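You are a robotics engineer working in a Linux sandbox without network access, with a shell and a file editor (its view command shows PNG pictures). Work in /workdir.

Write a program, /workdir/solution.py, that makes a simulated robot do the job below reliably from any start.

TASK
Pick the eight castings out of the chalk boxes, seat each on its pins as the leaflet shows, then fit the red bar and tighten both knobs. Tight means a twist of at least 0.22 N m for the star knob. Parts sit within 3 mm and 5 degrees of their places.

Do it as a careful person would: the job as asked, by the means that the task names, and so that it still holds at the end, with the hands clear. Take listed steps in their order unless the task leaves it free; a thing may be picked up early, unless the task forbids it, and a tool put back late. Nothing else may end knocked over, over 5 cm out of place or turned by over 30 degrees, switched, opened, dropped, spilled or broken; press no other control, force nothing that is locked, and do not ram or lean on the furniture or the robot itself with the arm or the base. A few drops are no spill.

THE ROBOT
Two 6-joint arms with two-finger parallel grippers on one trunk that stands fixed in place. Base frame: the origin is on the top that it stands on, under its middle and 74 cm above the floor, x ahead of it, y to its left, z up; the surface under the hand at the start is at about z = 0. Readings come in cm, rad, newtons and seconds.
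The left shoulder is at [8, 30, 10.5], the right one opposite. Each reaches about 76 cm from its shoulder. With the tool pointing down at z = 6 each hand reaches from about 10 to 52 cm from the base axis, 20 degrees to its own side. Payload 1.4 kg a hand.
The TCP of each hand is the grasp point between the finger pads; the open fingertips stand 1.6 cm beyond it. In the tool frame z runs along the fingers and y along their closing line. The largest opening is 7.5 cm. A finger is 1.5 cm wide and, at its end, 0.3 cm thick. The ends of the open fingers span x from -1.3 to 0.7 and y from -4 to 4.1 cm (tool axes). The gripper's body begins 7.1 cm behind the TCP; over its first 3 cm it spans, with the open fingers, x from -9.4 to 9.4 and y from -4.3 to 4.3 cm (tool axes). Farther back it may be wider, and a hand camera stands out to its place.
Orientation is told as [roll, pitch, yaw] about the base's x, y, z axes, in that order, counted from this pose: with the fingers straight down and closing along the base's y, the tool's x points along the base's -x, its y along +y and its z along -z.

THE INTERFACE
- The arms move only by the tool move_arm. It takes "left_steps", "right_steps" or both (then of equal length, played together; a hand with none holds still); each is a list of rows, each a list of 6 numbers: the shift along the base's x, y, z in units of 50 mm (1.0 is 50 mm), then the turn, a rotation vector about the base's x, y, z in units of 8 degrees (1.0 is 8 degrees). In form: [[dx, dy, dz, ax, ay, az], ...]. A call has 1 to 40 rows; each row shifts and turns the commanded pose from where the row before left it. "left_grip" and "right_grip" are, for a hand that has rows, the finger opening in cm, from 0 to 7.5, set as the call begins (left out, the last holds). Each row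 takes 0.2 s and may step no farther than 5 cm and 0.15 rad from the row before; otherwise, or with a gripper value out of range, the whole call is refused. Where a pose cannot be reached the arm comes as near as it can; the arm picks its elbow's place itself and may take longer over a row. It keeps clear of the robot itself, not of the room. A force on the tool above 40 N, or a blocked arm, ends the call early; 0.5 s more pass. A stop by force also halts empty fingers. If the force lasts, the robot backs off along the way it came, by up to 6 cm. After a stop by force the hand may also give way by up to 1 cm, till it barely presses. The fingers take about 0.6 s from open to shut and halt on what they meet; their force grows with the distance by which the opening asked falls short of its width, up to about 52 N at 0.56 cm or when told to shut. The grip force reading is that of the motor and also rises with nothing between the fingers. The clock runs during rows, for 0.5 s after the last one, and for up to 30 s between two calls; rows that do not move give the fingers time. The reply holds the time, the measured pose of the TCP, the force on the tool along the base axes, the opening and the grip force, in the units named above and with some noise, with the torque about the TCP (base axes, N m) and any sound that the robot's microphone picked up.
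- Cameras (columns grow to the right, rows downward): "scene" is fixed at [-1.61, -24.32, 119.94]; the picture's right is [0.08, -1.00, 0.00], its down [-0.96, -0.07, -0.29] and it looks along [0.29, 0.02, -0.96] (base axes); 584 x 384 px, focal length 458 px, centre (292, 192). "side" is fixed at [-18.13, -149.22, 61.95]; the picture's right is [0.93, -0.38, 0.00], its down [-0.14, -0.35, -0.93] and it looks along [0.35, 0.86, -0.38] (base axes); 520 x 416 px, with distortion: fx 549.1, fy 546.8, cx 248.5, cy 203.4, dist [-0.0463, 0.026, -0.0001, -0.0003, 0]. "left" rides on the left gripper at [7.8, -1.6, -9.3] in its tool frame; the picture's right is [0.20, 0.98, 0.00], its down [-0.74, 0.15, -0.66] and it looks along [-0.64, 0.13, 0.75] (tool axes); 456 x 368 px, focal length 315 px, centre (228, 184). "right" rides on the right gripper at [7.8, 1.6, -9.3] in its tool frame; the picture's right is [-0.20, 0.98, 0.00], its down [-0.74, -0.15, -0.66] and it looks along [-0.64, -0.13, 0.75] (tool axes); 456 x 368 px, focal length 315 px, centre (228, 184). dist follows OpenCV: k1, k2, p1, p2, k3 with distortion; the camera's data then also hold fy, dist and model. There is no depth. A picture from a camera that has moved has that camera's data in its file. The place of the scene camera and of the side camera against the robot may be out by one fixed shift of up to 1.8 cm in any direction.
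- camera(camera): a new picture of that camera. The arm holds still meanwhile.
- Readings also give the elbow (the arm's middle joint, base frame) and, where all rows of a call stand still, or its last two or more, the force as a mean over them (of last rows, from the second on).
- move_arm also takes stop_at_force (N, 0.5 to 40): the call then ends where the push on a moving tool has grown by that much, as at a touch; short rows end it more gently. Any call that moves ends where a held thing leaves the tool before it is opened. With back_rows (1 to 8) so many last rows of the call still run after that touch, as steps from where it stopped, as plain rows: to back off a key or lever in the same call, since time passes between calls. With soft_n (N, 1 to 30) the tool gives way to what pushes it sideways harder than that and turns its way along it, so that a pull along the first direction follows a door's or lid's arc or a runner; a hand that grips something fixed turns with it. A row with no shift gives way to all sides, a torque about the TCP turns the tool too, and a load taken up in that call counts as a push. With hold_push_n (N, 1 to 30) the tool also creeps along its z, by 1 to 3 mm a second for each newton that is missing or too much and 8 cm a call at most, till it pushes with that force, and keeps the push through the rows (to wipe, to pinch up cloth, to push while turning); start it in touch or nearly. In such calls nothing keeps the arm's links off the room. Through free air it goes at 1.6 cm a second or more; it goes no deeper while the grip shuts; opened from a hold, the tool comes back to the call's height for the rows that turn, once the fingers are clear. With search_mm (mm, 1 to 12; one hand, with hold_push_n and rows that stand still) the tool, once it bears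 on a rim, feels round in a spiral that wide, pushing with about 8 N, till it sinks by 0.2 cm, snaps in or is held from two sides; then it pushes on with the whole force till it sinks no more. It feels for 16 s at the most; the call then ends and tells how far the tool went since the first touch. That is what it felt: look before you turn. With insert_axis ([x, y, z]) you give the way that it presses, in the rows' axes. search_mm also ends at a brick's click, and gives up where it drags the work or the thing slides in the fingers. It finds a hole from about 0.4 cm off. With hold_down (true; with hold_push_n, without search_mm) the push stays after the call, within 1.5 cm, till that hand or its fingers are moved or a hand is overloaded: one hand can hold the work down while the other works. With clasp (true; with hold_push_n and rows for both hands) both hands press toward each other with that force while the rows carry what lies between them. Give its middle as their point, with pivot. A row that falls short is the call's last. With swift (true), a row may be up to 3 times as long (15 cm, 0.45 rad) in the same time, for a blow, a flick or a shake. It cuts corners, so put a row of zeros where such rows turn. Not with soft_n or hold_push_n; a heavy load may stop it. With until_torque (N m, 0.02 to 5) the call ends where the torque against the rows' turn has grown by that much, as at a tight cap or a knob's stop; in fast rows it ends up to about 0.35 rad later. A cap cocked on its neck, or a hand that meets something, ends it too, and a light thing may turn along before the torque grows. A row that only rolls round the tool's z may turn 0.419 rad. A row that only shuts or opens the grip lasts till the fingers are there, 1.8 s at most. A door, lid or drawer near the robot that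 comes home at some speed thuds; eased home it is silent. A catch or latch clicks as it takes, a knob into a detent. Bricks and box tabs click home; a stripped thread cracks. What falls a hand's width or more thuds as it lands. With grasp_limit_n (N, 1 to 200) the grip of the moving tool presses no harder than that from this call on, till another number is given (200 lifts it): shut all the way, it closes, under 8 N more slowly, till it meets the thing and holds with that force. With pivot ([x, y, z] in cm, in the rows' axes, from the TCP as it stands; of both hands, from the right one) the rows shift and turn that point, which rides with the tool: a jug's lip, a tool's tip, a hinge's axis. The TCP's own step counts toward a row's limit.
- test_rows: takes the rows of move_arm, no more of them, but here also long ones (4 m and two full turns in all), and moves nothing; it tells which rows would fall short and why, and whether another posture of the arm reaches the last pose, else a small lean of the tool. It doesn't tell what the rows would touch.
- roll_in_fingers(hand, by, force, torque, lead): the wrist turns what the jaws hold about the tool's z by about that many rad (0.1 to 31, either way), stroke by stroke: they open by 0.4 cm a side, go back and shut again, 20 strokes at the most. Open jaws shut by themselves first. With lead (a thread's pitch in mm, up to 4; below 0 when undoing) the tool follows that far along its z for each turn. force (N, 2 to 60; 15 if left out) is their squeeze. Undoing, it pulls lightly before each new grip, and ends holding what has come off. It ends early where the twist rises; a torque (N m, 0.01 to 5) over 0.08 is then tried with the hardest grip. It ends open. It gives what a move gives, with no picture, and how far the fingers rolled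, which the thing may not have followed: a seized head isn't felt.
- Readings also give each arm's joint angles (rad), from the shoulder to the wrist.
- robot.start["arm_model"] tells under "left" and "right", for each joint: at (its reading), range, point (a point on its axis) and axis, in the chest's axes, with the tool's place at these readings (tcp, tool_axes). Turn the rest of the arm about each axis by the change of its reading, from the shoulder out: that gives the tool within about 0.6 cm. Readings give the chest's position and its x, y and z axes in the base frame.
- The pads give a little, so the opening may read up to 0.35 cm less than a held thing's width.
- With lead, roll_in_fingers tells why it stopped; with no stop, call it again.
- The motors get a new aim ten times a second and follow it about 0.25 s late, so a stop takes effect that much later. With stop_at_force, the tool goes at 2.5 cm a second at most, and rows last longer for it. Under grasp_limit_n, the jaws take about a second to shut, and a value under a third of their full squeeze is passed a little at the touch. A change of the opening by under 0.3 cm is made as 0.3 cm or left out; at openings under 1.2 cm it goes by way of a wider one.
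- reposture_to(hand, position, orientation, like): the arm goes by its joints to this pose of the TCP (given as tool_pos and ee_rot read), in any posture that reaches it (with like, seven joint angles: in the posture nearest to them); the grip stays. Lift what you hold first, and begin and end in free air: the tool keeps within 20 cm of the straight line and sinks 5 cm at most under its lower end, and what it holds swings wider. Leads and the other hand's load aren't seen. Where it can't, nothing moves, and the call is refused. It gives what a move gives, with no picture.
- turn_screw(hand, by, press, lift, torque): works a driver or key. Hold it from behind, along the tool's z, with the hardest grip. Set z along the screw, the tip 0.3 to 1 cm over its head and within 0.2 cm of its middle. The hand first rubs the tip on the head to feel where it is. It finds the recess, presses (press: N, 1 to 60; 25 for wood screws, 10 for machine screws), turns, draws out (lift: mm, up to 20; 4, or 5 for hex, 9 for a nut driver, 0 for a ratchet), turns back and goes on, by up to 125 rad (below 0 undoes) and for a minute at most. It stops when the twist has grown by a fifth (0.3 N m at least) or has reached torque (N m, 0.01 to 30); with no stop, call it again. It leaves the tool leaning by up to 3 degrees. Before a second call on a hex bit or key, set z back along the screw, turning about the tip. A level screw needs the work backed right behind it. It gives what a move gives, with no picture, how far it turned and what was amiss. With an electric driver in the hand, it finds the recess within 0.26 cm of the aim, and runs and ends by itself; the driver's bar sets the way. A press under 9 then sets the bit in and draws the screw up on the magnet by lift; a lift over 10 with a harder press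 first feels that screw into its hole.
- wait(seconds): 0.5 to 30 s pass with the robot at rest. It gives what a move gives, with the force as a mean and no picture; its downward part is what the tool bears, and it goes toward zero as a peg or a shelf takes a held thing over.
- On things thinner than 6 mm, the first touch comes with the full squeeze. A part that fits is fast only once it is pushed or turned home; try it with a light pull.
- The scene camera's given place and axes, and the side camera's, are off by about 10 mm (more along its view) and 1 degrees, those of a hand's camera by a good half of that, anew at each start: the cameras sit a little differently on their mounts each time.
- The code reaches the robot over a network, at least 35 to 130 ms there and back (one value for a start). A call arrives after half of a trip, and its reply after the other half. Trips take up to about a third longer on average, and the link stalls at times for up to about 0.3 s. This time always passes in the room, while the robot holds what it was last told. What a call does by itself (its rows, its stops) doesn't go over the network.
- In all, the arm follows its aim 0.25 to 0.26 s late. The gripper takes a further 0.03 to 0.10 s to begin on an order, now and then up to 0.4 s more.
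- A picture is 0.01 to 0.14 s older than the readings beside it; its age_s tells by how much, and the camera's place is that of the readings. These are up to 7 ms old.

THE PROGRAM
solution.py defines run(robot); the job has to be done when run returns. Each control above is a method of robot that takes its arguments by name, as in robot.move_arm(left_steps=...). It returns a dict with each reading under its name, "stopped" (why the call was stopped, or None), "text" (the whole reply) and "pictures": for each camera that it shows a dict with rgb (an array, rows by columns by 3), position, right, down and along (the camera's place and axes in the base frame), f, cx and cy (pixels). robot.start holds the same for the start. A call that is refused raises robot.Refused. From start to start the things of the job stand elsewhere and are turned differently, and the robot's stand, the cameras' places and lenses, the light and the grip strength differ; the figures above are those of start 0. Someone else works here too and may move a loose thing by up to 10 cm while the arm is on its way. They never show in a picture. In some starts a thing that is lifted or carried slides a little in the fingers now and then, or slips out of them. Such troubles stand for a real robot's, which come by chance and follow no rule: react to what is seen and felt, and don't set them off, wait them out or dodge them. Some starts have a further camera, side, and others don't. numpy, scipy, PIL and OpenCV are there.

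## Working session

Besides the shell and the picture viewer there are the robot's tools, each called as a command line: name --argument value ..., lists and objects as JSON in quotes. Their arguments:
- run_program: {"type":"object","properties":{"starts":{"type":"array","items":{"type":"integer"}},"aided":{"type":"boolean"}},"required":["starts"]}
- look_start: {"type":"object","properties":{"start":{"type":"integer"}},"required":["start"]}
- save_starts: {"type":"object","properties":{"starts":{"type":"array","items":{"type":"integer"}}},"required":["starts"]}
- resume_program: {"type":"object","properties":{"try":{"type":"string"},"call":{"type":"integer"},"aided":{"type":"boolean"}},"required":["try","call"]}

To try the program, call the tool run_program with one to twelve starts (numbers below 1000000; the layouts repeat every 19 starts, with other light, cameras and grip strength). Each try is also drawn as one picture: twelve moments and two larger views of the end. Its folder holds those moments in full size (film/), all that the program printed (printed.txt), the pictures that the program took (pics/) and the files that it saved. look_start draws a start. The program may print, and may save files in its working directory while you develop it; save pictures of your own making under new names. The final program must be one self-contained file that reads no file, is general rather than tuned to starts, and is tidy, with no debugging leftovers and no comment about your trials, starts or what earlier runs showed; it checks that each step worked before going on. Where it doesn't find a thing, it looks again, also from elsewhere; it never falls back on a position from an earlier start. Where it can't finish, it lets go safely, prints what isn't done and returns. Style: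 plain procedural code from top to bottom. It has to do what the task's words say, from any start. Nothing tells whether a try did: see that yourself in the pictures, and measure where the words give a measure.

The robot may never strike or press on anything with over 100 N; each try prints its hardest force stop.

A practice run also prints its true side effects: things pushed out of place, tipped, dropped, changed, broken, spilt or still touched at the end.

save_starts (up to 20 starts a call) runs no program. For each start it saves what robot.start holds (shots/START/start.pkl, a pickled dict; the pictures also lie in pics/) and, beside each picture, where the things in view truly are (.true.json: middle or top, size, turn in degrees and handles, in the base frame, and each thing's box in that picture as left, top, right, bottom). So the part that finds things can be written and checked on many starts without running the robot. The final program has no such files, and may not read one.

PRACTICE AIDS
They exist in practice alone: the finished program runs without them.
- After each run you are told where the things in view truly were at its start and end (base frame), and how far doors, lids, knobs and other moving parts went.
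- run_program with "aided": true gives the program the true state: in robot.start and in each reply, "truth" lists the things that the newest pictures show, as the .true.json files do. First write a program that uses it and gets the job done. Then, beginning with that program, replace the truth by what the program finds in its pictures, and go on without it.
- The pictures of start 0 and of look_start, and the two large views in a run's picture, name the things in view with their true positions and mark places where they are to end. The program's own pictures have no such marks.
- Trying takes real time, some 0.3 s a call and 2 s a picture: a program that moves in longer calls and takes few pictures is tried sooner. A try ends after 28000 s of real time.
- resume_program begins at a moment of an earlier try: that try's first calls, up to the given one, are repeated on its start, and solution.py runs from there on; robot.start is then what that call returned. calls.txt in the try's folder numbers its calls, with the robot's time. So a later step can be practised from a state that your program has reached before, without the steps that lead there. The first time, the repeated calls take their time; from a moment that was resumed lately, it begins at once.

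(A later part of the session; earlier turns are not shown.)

View /workdir/v/m.png

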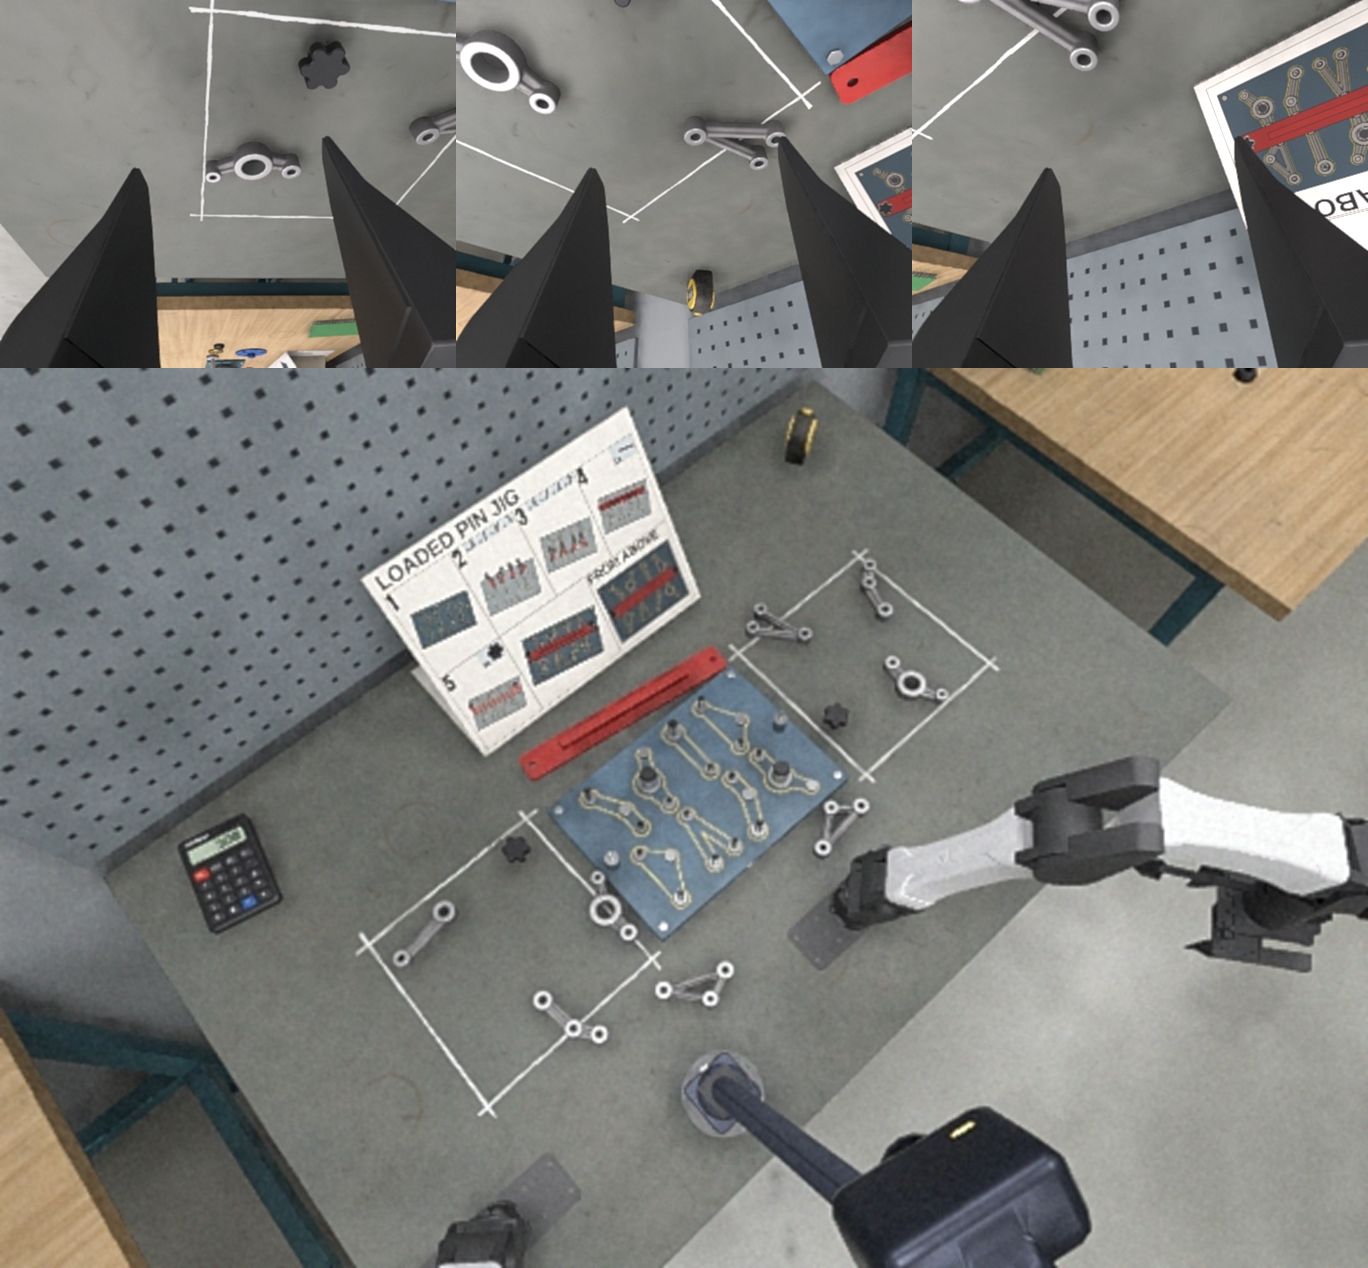

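```bash
cd /workdir; wc -l src/*.py; cat build.sh; free -m
```

```text
   138 src/00_head.py
    96 src/10_geom.py
   115 src/20_edges.py
   205 src/30_models.py
   216 src/40_find.py
   310 src/50_arm.py
   156 src/60_see.py
   163 src/65_things.py
   121 src/70_plan.py
   143 src/75_fallen.py
   211 src/80_handle.py
   155 src/82_right.py
   105 src/85_knob.py
   111 src/90_run.py
  2245 total
#!/bin/bash
# ./build.sh [extra.py] : sol.py = the program; solution.py = program + tracing (+ experiment)
cd /workdir; cat src/*.py > sol.py; cat sol.py hooks.py $1 > solution.py; python -m pyflakes sol.py 2>/dev/null; python -c "import sol"
               total        used        free      shared  buff/cache   available
Mem:            3984         421        2942          13         898        3563
Swap:              0           0           0
```

```bash
cd /workdir; cat src/00_head.py src/10_geom.py src/50_arm.py
```

```text
"""Load the pin jig: seat eight castings, fit the red keeper bar, tighten both star knobs.

Lengths are in cm and angles in rad. A pose is a 4 x 4 matrix. The scene camera gives the rough
places. The hand cameras give the exact ones: they see the fingers, the thing between them and
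the yellow outlines on the jig in one picture, so the arms' own errors drop out.
"""
import cv2
import numpy as np
from numpy.linalg import inv, norm
from scipy.ndimage import map_coordinates
from scipy.optimize import minimize
from scipy.spatial.distance import cdist
from scipy.spatial.transform import Rotation

DEG = np.pi / 180
PIXEL_WEIGHT = 0.5

# ---------------------------------------------------------------- the robot

SIDES = ("left", "right")
BASE = {"left": (6.0, 30.0), "right": (6.0, -30.0)}
SHOULDER_Z, SHOULDER_OUT, UPPER_ARM, FOREARM = 10.5, 2.0, 26.4, (24.5, 6.0)
WRIST, HAND, TCP_OUT = 7.39, 16.64, 4.4
DOWN = np.diag([-1.0, 1.0, -1.0, 1.0])
JOINT_RANGE = {"left": np.array([[-1.7, -1.2, 0.6, -1.5, -1.45, -2.03], [2.55, 2.0, 3.0, 1.52, 1.45, 2.03]]),
               "right": np.array([[-2.55, -1.2, 0.6, -1.5, -1.45, -2.03], [1.7, 2.0, 3.0, 1.52, 1.45, 2.03]])}
# Friction makes a joint trail its command by about TRAIL; LEVER is its distance from the tool.
TRAIL = np.array([0.4, 1.35, 1.2, 1.25, 0.97, 0.8]) * DEG
LEVER = np.array([40.0, 40.0, 36.0, 25.0, 18.0, 8.0])
# How far each joint gives, per cm of lever, under the weight of the bar.
GIVE = np.array([0.0, 0.05, 0.03, 0.3, 0.3, 0.3]) * DEG
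# Postures of the left arm: drawn in, turned out of the other's way, and out of the scene camera's view.
TUCKED = np.array([0.0, 0.0, 1.55, 1.35, 0.0, 0.0])
ASIDE = np.array([1.1, 0.0, 1.55, 1.35, 0.0, 0.0])
AWAY = np.array([2.45, 0.5, 1.2, 1.2, 0.0, 0.0])
# Ways between two postures, plainest first: how far the arm draws in, and which joint lags by how much.
WAYS = [(lift, joint, lag) for joint, lag in ((0, 0), (0, -0.5), (0, 0.5), (5, 0.5), (5, -0.5))
        for lift in (0, 0.1, 0.2, 0.35, 0.5, 0.75, 1.0)]
OPEN, TIP = 7.5, 1.6
# Limits of the grip force, in N.
GENTLE, FIRM = 5.0, 200.0
# The hand may lean about its closing line, fingers outward, to reach farther.
LEANS = np.array([-24, -16, -8, 0, 8, 16, 24, 32, 38, 44]) * DEG
CAMERA_AT, VIEW_RAY = np.array([7.8, 0.0, -9.3]), np.array([-0.49, 0.0, 0.872])
# A finger's outline as its camera sees it, in tool axes, y counted from the gripping face.
FINGER_OUTLINE = np.array([[0.52, 2.23, -4.33], [0.57, 0.85, -1.17], [0.62, 0.31, 1.56],
                           [0.56, 0.05, 1.5], [-0.55, 0.04, 1.46], [-2.81, 0.12, -0.99]])
# Its cross sections: z, least x, greatest x, inner y, outer y.
FINGER_SECTIONS = [(1.55, -0.55, 0.62, 0.0, 0.3), (-1.15, -2.9, 0.6, 0.05, 0.85),
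                   (-4.3, -5.8, 0.7, 0.15, 2.3), (-7.0, -7.5, 0.9, 0.3, 3.6)]
# The arms refuse poses at which one of these balls (x, y, z, radius in tool axes) meets the robot's
# body, taken as upright rounded boxes: x, y, half length, half width, height, rounding.
GUARDS = np.array([(x, way * y, z, radius) for way in (-1, 1) for x, y, z, radius in
                   [(0.3, 4.9, -2.8, 1.3), (-0.5, 3.4, -4.8, 3.3), (-4.8, 0.6, -7.4, 6.9), (-4.8, 6.2, -5.6, 1.3),
                    (8.9, 2.0, -9.4, 2.0)]])
BODY = [(6, 30, 0, 0, 10.65, 5.8), (6, 30, 4.0, 11.8, 3.7, 0), (6, -30, 0, 0, 10.65, 5.8), (6, -30, 4.0, 11.8, 3.7, 0),
        (0, 0, 0, 0, 100, 4.0)]
POST_ROOM = 7.5

# ---------------------------------------------------------------- the work

# A casting is a set of bosses (x, y, radius, bore radius) joined by webs (boss, boss, half
# width at each end). Boss 0 lies under the bar; x points from there to the edge of the jig.
CASTING_HEIGHT, WEB_HEIGHT, WEB_RIB = 2.0, 1.1, (0.25, 1.5)
SHAPES = {
    "steering arm": dict(bosses=[(0, 0, 1.1, 0.5), (3.4, 0, 1.1, 0.5), (8.2, 2.6, 1.2, 0.6)],
                         webs=[(0, 1, 0.92, 0.92), (1, 2, 0.92, 0.72)], pinned=[0, 2]),
    "hub carrier": dict(bosses=[(0, 0, 1.1, 0.5), (4.4, 0, 2.1, 1.3), (8.4, 2.4, 0.9, 0.4)],
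                        webs=[(0, 1, 0.82, 1.3), (1, 2, 1.1, 0.61)], pinned=[0, 1]),
    "drop link": dict(bosses=[(0, 0, 1.1, 0.5), (8.0, 0, 1.5, 0.8)],
                      webs=[(0, 1, 0.71, 0.9)], pinned=[0, 1]),
    "caliper bracket": dict(bosses=[(0, 0, 1.1, 0.5), (8.4, 0, 1.1, 0.5), (3.0, 2.9, 1.0, 0.4)],
                            webs=[(0, 1, 0.61, 0.61), (1, 2, 0.61, 0.61), (0, 2, 0.61, 0.61)], pinned=[0, 1]),
    "wishbone": dict(bosses=[(0, 0, 1.1, 0.5), (7.8, 1.8, 1.0, 0.5), (7.8, -1.8, 1.0, 0.5)],
                     webs=[(0, 1, 0.62, 0.62), (0, 2, 0.62, 0.62)], pinned=[0, 1, 2]),
}
# Where the jaws take each shape: x, y, the directions of the jaws' faces in degrees, width, cost.
# Grips that cost ROUGH_GRIP or more serve mainly to move a casting to a handier place.
ROUGH_GRIP, SECOND_MOVE = 2.0, 40.0
GRIPS = {
    "steering arm": [(5.4, 1.1, [28], 1.7, 0.2), (3.37, 0.12, [14], 2.3, 0.6), (8.3, 2.65, [8, 48], 2.4, 2.0),
                     (8.4, 2.7, [-5, 62], 2.5, 3.0), (-0.2, 0, [-15, 15], 2.3, 2.5), (-0.3, 0, [-30, 30], 2.4, 3.5)],
    "hub carrier": [(4.4, 0, [5, 15, 25], 4.2, 0.0), (4.4, 0, [-5, 35], 4.2, 0.4), (4.4, 0, [-15, 45], 4.2, 1.0),
                    (4.4, 0, [-25, 55], 4.3, 2.5)],
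    "drop link": [(4.2, 0, [0], 1.65, 0.0), (8.0, 0, [-25, -12, 12, 25], 3.0, 2.0), (8.2, 0, [-40, 40], 3.1, 3.0)],
    "caliper bracket": [(3.0, 1.65, [0], 4.5, 0.0), (3.0, 1.6, [-10, 10], 4.6, 2.0), (8.6, 0, [-28, -14], 2.4, 3.0),
                        (-0.3, -0.1, [22, 37], 2.5, 3.5)],
    "wishbone": [(4.8, 0, [0], 3.9, 0.0), (7.8, 0, [0], 5.6, 2.0), (-0.2, 0, [-15, 15], 2.3, 3.0),
                 (-0.3, 0, [-30, 30], 2.4, 4.0)],
}
# The jaws open by SPARE more than a grip's width; where there is no room for that, by LEAST_SPARE.
SPARE, LEAST_SPARE = 2.0, 1.0
# A fallen thing may be met with the jaws turned by this much about their x and z.
SKEWS = np.array([(0, 0), (20, 0), (-20, 0), (0, 15), (0, -15)]) * DEG
# The nests in the leaflet's order: shape, hand (-1 is its mirror image), row, y on the jig.
NESTS = {
    "far steering arm": ("steering arm", 1, 1, 9.48), "far hub carrier": ("hub carrier", -1, 1, 4.21),
    "drop link": ("drop link", 1, 1, -3.61), "far caliper bracket": ("caliper bracket", -1, 1, -9.43),
    "near caliper bracket": ("caliper bracket", 1, -1, 12.23), "wishbone": ("wishbone", 1, -1, 3.61),
    "near steering arm": ("steering arm", -1, -1, -4.97), "near hub carrier": ("hub carrier", 1, -1, -10.23),
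}
ROW_X, OUTLINE_GAP = 1.52, 0.1
# The jig's origin is the middle of its plate's top.
PLATE_HALF, PLATE_TOP = (12.5, 17.8), 1.2
PAD_TOP, INNER_PIN_TOP, PIN_TOP, POST_TOP, STUD_TOP, STUD_Y = 0.6, 2.4, 3.7, 2.6, 4.5, 15.8
PAD_OUT, JIG_CELL = 0.35, 0.05
RIM_IN, RIM_OUT, RIM_Z, RING_POINTS = 0.01, 0.04, 0.03, 28
BAR_HALF, BAR_THICK, RIB_HALF, RIB_TOP = (17.2, 2.2), 0.8, (11.0, 0.6), 2.4
KNOB_HEIGHT, KNOB_HUB, STAR_FOOT, STAR_CORE, LOBE_OUT, LOBE_RADIUS = 2.7, 0.8, 1.57, 1.39, 1.376, 0.53
# A knob drops by LEAD_IN onto its stud before the thread takes. It is turned on to TIGHT (N m).
LEAD_IN, PITCH, TIGHT, KNOB_OPENING = 0.33, 0.125, 0.6, 5.8
# A thing is lined up HOVER over its pins. If it doesn't go on, it is aimed a little aside the next time.
HOVER = 0.5
NUDGES = [(0, 0), (0, 0), (0.17, 0), (-0.17, 0), (0, 0.17), (0, -0.17)]
# How far from its nest a thing may seem to lie, along its own axes, when it is on its pins.
IN_NEST = {"casting": (0.35, 0.35, 0.35), "bar": (0.8, 0.35, 0.5), "knob": (0.5, 0.5, 0.5)}
LEAFLET_SLOPE, WALL_X = 2.75, 75.0
# The robot's post and the feet of its arms: x, y, radius, height.
FIXTURES = [(0, 0, 6.5, 4.0), (0, 0, 4.0, 100.0), (6, 30, 5.5, 30.0), (6, -30, 5.5, 30.0)]
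FOOT_PLATE = (3.6, 11.4)
# The height maps: corner and number of cells.
MAP, MAP_CELL = (np.array([-30.0, -105.0]), (440, 840)), 0.25
# Where things are looked for: corner and size, and how far at most to either side of the jig.
TABLE, TABLE_HALF = (np.array([-10.0, -90.0]), (85, 180)), 66.0

# ---------------------------------------------------------------- the belief

# One vector holds what the hand cameras teach: the jig's x, y, yaw and z, the x, y and yaw of the
# loose thing in view, and for each arm six joint offsets, two sags and the camera's tilt.
JIG_AT, LOOSE_AT = slice(0, 4), slice(4, 7)
ARM_AT = {"left": slice(7, 18), "right": slice(18, 29)}
DOUBT = np.r_[4.0, 4.0, 0.05, 0.1, 4.0, 4.0, 0.5, np.tile(np.repeat([2.0, 0.7, 0.6], [6, 2, 3]) * DEG, 2)]
VIEW_NOISE = np.array([0.3 * DEG] * 3 + [0.12] * 3)
# The views that calibrate an arm: x and y on the jig, and the hand's turn in degrees.
JIG_VIEWS = [(0, 0, 0), (-4, 8, -70), (4, -8, 70), (4, 8, 0), (-4, -8, 0)]
# How far a fit may stray from its prior, for a thing on the table and for one in the hand.
ON_TABLE = np.array([0.015, 0.015, 0.1, 0.6, 0.6, 0.3])
IN_HAND = np.array([0.03, 0.03, 0.1, 0.3, 0.3, 0.1])


# ---------------------------------------------------------------- poses

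def turn(x=0.0, y=0.0, z=0.0):
    """The pose that turns by this rotation vector."""
    T = np.eye(4)
    T[:3, :3] = cv2.Rodrigues(np.array([x, y, z], float))[0]
    return T


def shift(x=0.0, y=0.0, z=0.0):
    T = np.eye(4)
    T[:3, 3] = x, y, z
    return T


def flat(x, y, yaw, z=0.0):
    """The pose of a thing that lies level."""
    return shift(x, y, z) @ turn(z=yaw)


def twist(v):
    """The pose of six numbers: rotation vector, then shift."""
    return shift(*v[3:6]) @ turn(*v[:3])


def untwist(T):
    return np.r_[Rotation.from_matrix(T[:3, :3]).as_rotvec(), T[:3, 3]]


def yaw_of(T):
    return np.arctan2(T[1, 0] - T[0, 1], T[0, 0] + T[1, 1])


def tilt_of(T):
    return np.arccos(np.clip(T[2, 2], -1, 1))


def levelled(T, z=None):
    return flat(T[0, 3], T[1, 3], yaw_of(T), T[2, 3] if z is None else z)


def apply(T, points):
    return np.asarray(points) @ T[:3, :3].T + T[:3, 3]


def apply_each(poses, points):
    return np.swapaxes(poses[..., :3, :3] @ points.T + poses[..., :3, 3:], -1, -2)


def at_height(xy, z):
    xy = np.asarray(xy, float)
    return np.concatenate([xy, np.broadcast_to(z, xy.shape[:-1])[..., None]], -1)


def spokes(count):
    angles = np.arange(count) * 2 * np.pi / count
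    return np.c_[np.cos(angles), np.sin(angles)]


def hinge(axis, angles):
    """A stack of poses that turn about the x, y or z axis (0, 1, 2)."""
    T = np.tile(np.eye(4), np.shape(angles) + (1, 1))
    i, j = (axis + 1) % 3, (axis + 2) % 3
    T[..., i, i] = T[..., j, j] = np.cos(angles)
    T[..., j, i], T[..., i, j] = np.sin(angles), -np.sin(angles)
    return T


def forward(side, q):
    """The tool's pose at joint angles (azimuth, shoulder, elbow, pitch, yaw, roll), or a stack of such."""
    azimuth, shoulder, elbow, pitch, yaw, roll = np.moveaxis(q, -1, 0)
    return (shift(*BASE[side], SHOULDER_Z) @ hinge(2, azimuth) @ shift(SHOULDER_OUT) @ hinge(1, shoulder)
            @ shift(z=UPPER_ARM) @ hinge(1, elbow - np.pi / 2) @ shift(FOREARM[0], 0, FOREARM[1])
            @ hinge(1, pitch - np.pi / 2) @ shift(z=-WRIST) @ hinge(0, yaw) @ shift(z=-HAND)
            @ hinge(2, roll) @ shift(-TCP_OUT) @ DOWN)


def inverse(side, T):
    """The joint angles for one tool pose or a stack of them. Too far a pose gives a straight elbow."""
    x, z = T[..., :3, 0], T[..., :3, 2]
    w = T[..., :3, 3] - TCP_OUT * x - HAND * z - [*BASE[side], SHOULDER_Z]
    azimuth = np.arctan2(w[..., 1], w[..., 0])
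    c, s = np.cos(azimuth), np.sin(azimuth)
    yaw = np.arcsin(np.clip(c * z[..., 1] - s * z[..., 0], -1, 1))
    pitch = np.arctan2(-c * z[..., 0] - s * z[..., 1], -z[..., 2])
    ahead = np.stack([c * np.cos(pitch), s * np.cos(pitch), -np.sin(pitch)], -1)
    roll = np.arctan2(-(x * np.cross(ahead, z)).sum(-1), -(x * ahead).sum(-1))
    r = np.hypot(w[..., 0], w[..., 1]) - SHOULDER_OUT + WRIST * np.sin(pitch)
    h = w[..., 2] + WRIST * np.cos(pitch)
    length = np.hypot(*FOREARM)
    bend = np.arccos(np.clip((r * r + h * h - UPPER_ARM ** 2 - length ** 2) / (2 * UPPER_ARM * length), -1, 1))
    shoulder = np.arctan2(r, h) - np.arctan2(length * np.sin(bend), UPPER_ARM + length * np.cos(bend))
    elbow = bend + np.arctan2(FOREARM[1], FOREARM[0])
    return np.stack([azimuth, shoulder, elbow, pitch + np.pi - shoulder - elbow, yaw, roll], -1)


# ---------------------------------------------------------------- the arms

def read_pose(reply, side):
    T = shift(*reply[side + "_tool_pos"])
    T[:3, :3] = Rotation.from_euler("xyz", reply[side + "_ee_rot"]).as_matrix()
    return T @ DOWN


def new_arm(start, side):
    tool = read_pose(start, side)
    mount = inv(tool) @ prepared(start["pictures"][side])["given"]
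    return dict(side=side, q=inverse(side, tool), command=inverse(side, tool), bias=np.zeros(6), trail=TRAIL.copy(),
                gap=start[side + "_finger_gap"], given_mount=mount, mount=mount, in_step=True, barred=False,
                thing=None, held=None)


def joint_errors(errors, q):
    """How far the joints truly lie from their readings: offsets, and sag as the arm stretches."""
    forearm = np.sin(q[..., 1] + q[..., 2])
    total = errors[:6] + np.zeros_like(q)
    total[..., 1] += errors[6] * (np.sin(q[..., 1]) + forearm - 1.3)
    total[..., 2] += errors[7] * (forearm - 0.9)
    return total


def pose_at(belief, side, q):
    errors = belief[ARM_AT[side]]
    return forward(side, q + joint_errors(errors, q)) @ turn(*errors[8:])


def tool_of(job, arm):
    return pose_at(job["belief"], arm["side"], arm["q"])


def joints_for(job, side, T):
    """The joint readings at which the tool truly has this pose."""
    errors = job["belief"][ARM_AT[side]]
    q = inverse(side, T @ turn(*-errors[8:]))
    return q - joint_errors(errors, q - errors[:6])


def body_gap(side, q):
    """How far the hand and the forearm stay from the robot's own body at a stack of joint readings."""
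    tool = forward(side, q)
    out = np.stack([np.cos(q[..., 0]), np.sin(q[..., 0])], -1)
    wrist = (tool @ [-TCP_OUT, 0, -HAND, 1])[..., :2] - BASE[side]
    nearest = BASE[side] + out * np.clip(-out @ BASE[side], 0, norm(wrist, axis=-1))[..., None]
    balls, gaps = apply_each(tool, GUARDS[:, :3]), []
    for x, y, *half, rounding in BODY:
        beyond = abs(balls - [x, y, 0]) - half
        gaps.append(norm(np.maximum(beyond, 0), axis=-1) + np.minimum(beyond.max(-1), 0) - rounding - GUARDS[:, 3])
    return np.minimum(np.min(gaps, (0, -1)), norm(nearest, axis=-1) - POST_ROOM)


def leeway(job, side, poses):
    """How far the joints stay from their limits at these poses, in rad; nearness to the body counts alike."""
    q, (low, high) = joints_for(job, side, poses), JOINT_RANGE[side]
    bend = q[..., 2] + job["belief"][ARM_AT[side]][2] - low[2]
    room = np.minimum((np.minimum(q - low, high - q) - TRAIL).min(-1), bend)
    near = (room > -0.1) & (poses[..., 0, 3] < 26)
    room[near] = np.minimum(room[near], 0.05 * (body_gap(side, q[near]) - 0.5))
    return room


def other_arm(job, arm):
    return job["arms"][SIDES[arm["side"] == "left"]]


def thing_of(job, arm):
    return tool_of(job, arm) @ arm["held"]


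def send(job, arm, rows, **options):
    """One call of move_arm. False if it ended early, which leaves the command about where the arm is.

    A stop does that to both arms. A thing that has slipped out of the fingers is taken to lie below them.
    """
    reply = job["robot"].move_arm(**{arm["side"] + "_steps": rows}, **options)
    for side, each in job["arms"].items():
        each["q"] = inverse(side, read_pose(reply, side))
        each["gap"], each["twist"] = reply[side + "_finger_gap"], reply[side + "_torque"][2]
    if arm["thing"] and arm["gap"] < 0.5:
        job["fallen"].add(arm["thing"]["name"])
        job["places"][arm["thing"]["name"]], arm["thing"] = levelled(thing_of(job, arm), 0.0), None
    barred = "out of reach" in reply["text"] and np.any(rows)
    arm["barred"] = arm["barred"] or barred
    for each in job["arms"].values():
        if reply["stopped"] or (barred and each is arm):
            each["command"], each["in_step"] = each["q"].copy(), False
    return not (reply["stopped"] or barred)


def get_in_step(job, arm):
    """Gives the arm its command outright, as rows only add to a command that an early end left unknown."""
    pose = forward(arm["side"], arm["command"]) @ DOWN
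    try:
        job["robot"].reposture_to(hand=arm["side"], position=pose[:3, 3].tolist(),
                                  orientation=Rotation.from_matrix(pose[:3, :3]).as_euler("xyz").tolist())
    except job["robot"].Refused:
        return
    arm["in_step"] = send(job, arm, [[0.0] * 6])


def rows_for(arm, commands):
    """The rows of move_arm that lead through these joint commands."""
    rows = []
    for q in np.clip(commands, *JOINT_RANGE[arm["side"]]):
        before, after = forward(arm["side"], arm["command"]), forward(arm["side"], q)
        row = np.r_[(after - before)[:3, 3] / 5, untwist(after @ inv(before))[:3] / (8 * DEG)]
        parts = int(max(norm(row[:3]), norm(row[3:])) / 0.98) + 1
        rows += [(row / parts).tolist()] * parts
        arm["command"] = q
    return rows


def sag(arm, path):
    """How far the joints give under the held thing's weight, along a path of joint readings."""
    if not arm["thing"]:
        return 0.0
    heights = forward(arm["side"], path[:, None] + 1e-3 * np.eye(7, 6))[..., 2, :] @ arm["held"][:, 3]
    return arm["thing"]["weight"] * GIVE * (heights[:, :6] - heights[:, 6:]) / 1e-3


def drive(job, arm, path, rest=2, touching=False, **options):
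    """Follows a path of joint readings, each joint led by as much as it trails. False if it was stopped."""
    path = np.vstack([arm["q"], path])
    ways, way, last = np.zeros_like(path), np.zeros(6), path[0]
    for k, q in enumerate(path):
        moves = abs(q - last) * LEVER > 0.04
        ways[k] = way = np.where(moves, np.sign(q - last), way)
        last = np.where(moves, q, last)
    ways = np.where(ways == 0, ways[(ways != 0).argmax(0), np.arange(6)], ways)
    lead = ways * arm["trail"]
    lead[:, 1] *= 0.3 + 0.6 * (np.sin(path[:, 1]) + np.sin(path[:, 1] + path[:, 2]))
    commands = np.where(ways == 0, arm["command"], path + arm["bias"] + lead + sag(arm, path))
    if "until_torque" in options:
        # The stop goes by the axis of the first row's turn, so that row only rolls.
        commands = np.vstack([arm["command"] + [0, 0, 0, 0, 0, 0.01 * ways[0, 5]], commands])
    rows = rows_for(arm, commands) + [[0.0] * 6] * rest
    if not all(send(job, arm, rows[k:k + 40], **options) for k in range(0, len(rows), 40)):
        return False
    if not touching:
        miss = np.clip(path[-1] - arm["q"], -TRAIL, TRAIL) * abs(way) * (0.5 if len(path) < 8 else 0.2)
        arm["bias"] = np.clip(0.9 * arm["bias"] + miss, -1.3 * TRAIL, 1.3 * TRAIL)
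        arm["trail"] = np.clip(arm["trail"] + 0.3 * miss * way, 0.6 * TRAIL, 1.5 * TRAIL)
    return True


def slide(job, arm, goal, pace=1.0, **options):
    """Moves the tool along a straight line, by about pace cm a row."""
    start = tool_of(job, arm)
    way = untwist(inv(start) @ goal)
    count = int(max(norm(way[3:]), 25 * norm(way[:3])) / pace) + 1
    poses = np.array([start @ twist(way * k / count) for k in range(1, count + 1)])
    return drive(job, arm, joints_for(job, arm["side"], poses), **options)


def miss_of(job, arm, goal, points):
    """How far the worst of these points of the tool lies from where the goal puts it."""
    return norm(apply(tool_of(job, arm), points) - apply(goal, points), axis=1).max()


def settle(job, arm, goal, points, tolerance, tries=4):
    for _ in range(tries):
        if miss_of(job, arm, goal, points) < tolerance or not slide(job, arm, goal):
            break


def set_fingers(job, arm, opening, force=FIRM):
    send(job, arm, [[0.0] * 6], grasp_limit_n=force, **{arm["side"] + "_grip": float(opening)})


def open_hand(job, arm):
    if arm["gap"] < OPEN - 0.5:
        set_fingers(job, arm, OPEN)


def joint_path(start, goal, pace, lift=0.0, joint=0, lag=0.0):
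    """Joint readings from start to goal, drawn toward the tucked posture on the way by the share lift.

    One joint may wait for the share lag of the way; with a lag below 0 it is done that much sooner.
    """
    t = np.linspace(0, 1, 101)[:, None]
    swing = np.clip((t - 0.2 * lift) / (1 - 0.4 * lift), 0, 1)
    path = start + swing * (goal - start)
    path[:, joint] = np.interp(swing[:, 0], [max(lag, 0), 1 + min(lag, 0)], [start[joint], goal[joint]])
    path[:, 1:5] += lift * np.clip(np.minimum(t, 1 - t) / 0.25, 0, 1) * (TUCKED - path)[:, 1:5]
    length = np.r_[0, np.cumsum(norm(np.diff(path, axis=0) * np.maximum(LEVER, 37), axis=1) + 1e-6)]
    count = int(length[-1] / pace) + 3
    share = np.arange(1, count + 1) / count
    ease = min(0.5, 2.5 / count)
    share = np.cumsum(np.minimum(np.minimum(share, 1 - share + 0.5 / count) / ease, 1))
    return np.stack([np.interp(share / share[-1] * length[-1], length, angles) for angles in path.T], 1)


def swing_to(job, arm, q):
    """Goes through free air to these joint readings, no higher than it has to.

    On the way the hand and its load keep as clear of other things, and of the robot, as they are at either end.
    """
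    best, points = None, hand_points(arm["gap"])
    if arm["thing"]:
        points = np.r_[points, apply(arm["held"], arm["thing"]["relief"][::41])]
    for way in WAYS:
        path = np.vstack([arm["q"], joint_path(arm["q"], q, 1.5, *way)])
        rooms = np.array([free_air(job, pose_at(job["belief"], arm["side"], path), points),
                          body_gap(arm["side"], path) - 1.0])
        slope = 0.1 * np.arange(len(path))
        wanted = np.minimum(1.2, np.minimum(rooms[:, :1] + slope, rooms[:, -1:] + slope[::-1]) - 0.3)
        lack = np.maximum(wanted - rooms, 0).max(1) @ (2, 1)
        if best is None or lack < best[0]:
            best = (lack, way)
        if not lack:
            break
    arrived = drive(job, arm, joint_path(arm["q"], q, 3.5 if arm["thing"] else 5.0, *best[1]))
    if arrived and not arm["in_step"]:
        get_in_step(job, arm)
    return arrived


def park(job, arm, posture):
    q = posture * [np.sign(BASE[arm["side"]][1]), 1, 1, 1, 1, 1]
    if abs(arm["q"] - q)[:4].max() > 0.15:
        swing_to(job, arm, np.r_[q[:5], np.clip(arm["q"][5], -1, 1)])


def travel(job, arm, goal):
    """Takes the tool to a pose in free air, once the other arm is out of its way."""
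    other = other_arm(job, arm)
    if other["q"][0] * np.sign(BASE[other["side"]][1]) < ASIDE[0] - 0.2:
        park(job, other, ASIDE)
    return swing_to(job, arm, joints_for(job, arm["side"], goal))


# ---------------------------------------------------------------- room to move

def hand_points(gap):
    """Points on the fingers, the gripper's body and its camera, in tool axes."""
    fingers = [(x, way * (gap / 2 + y), z) for way in (-1, 1)
               for level in np.linspace(FINGER_SECTIONS[:-1], FINGER_SECTIONS[1:], 4).reshape(-1, 5)
               for z, back, front, inner, outer in [level]
               for x in np.linspace(back, front, 4) for y in (inner, outer)]
    body = grid_of((5.0, 2.5), (4.3, 4.3), (7.0, 3.5)) + [-TCP_OUT, 0, -14.1]
    camera = grid_of((1.6, 1.6), (3.2, 1.6), (1.5, 3.0)) + [7.8, 0, -9.3]
    return np.r_[fingers, body, camera]


def map_cells(xy):
    return np.clip(np.rint((xy - MAP[0]) / MAP_CELL).astype(int), 0, np.array(MAP[1]) - 1)


def heights_over(heights, poses, points):
    """For each pose, how high each of these points of the tool is over what stands below it."""
    world = apply_each(poses, points)
    cells = map_cells(world[..., :2])
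    return world[..., 2] - heights[cells[..., 0], cells[..., 1]]


def clearance(heights, poses, points):
    return heights_over(heights, poses, points).min(1)


def free_air(job, poses, points):
    """For each pose, how far these points of the tool stay over all things, or beside the robot's post and feet."""
    xy = apply_each(poses, points)[..., :2]
    beside = np.min([norm(xy - (x, y), axis=-1) - radius for x, y, radius, _ in FIXTURES[1:]], 0)
    return np.where(beside < 2.0, beside - 0.5, heights_over(job["wide map"], poses, points)).min(1)


def raise_map(heights, points):
    cells = map_cells(points[:, :2])
    np.maximum.at(heights, (cells[:, 0], cells[:, 1]), points[:, 2])


def disc(x, y, radius, z):
    xy = grid_of(*[(radius, MAP_CELL / 2)] * 2)
    return at_height(xy[norm(xy, axis=1) <= radius] + [x, y], z)


def leaflet_face(ends, beyond):
    """Points on the sloping front of the leaflet's stand, given the ends of its foot, and this far beyond its sides."""
    start, end = ends
    xy = grid_of((5.0, MAP_CELL / 2), (norm(end - start) / 2 + beyond, MAP_CELL / 2)) + [5, 0]
    stand = flat(*(start + end) / 2, np.arctan2(start[0] - end[0], end[1] - start[1]))
    return apply(stand, at_height(xy, 1.5 + xy[:, 0] * LEAFLET_SLOPE))


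def draw_maps(job, without=None, standing=None, trim=1.0):
    """Height maps of all that stands on the table, grown by a small margin and by a wide one.

    In the first, the leaflet's stand is taken to be shorter by trim at each end than it looks.
    """
    heights = np.zeros(MAP[1], np.float32)
    for x, y, radius, z in FIXTURES:
        raise_map(heights, disc(x, y, radius, z))
    heights[map_cells(np.array([WALL_X, 0]))[0]:] = 100
    if job["jig seen"]:
        raise_map(heights, apply(jig_of(job["belief"]), job["jig"]["relief"]))
    for name, T in job["places"].items():
        if name != without:
            raise_map(heights, apply(T, job["models"][name]["relief"]))
    if standing is not None:
        hand = apply(tool_of(job, standing), grid_of((10.0, 0.5), (5.0, 0.5), (10.0, 2.0)) - [0, 0, 10])
        raise_map(heights, at_height(hand[:, :2], 100.0))
    for key, cells, beyond in (("close map", 3, -trim), ("wide map", 13, 1.0)):
        if job["leaflet"] is not None:
            raise_map(heights, leaflet_face(job["leaflet"], beyond))
        job[key] = cv2.dilate(heights, cv2.getStructuringElement(cv2.MORPH_ELLIPSE, (cells, cells)))
```

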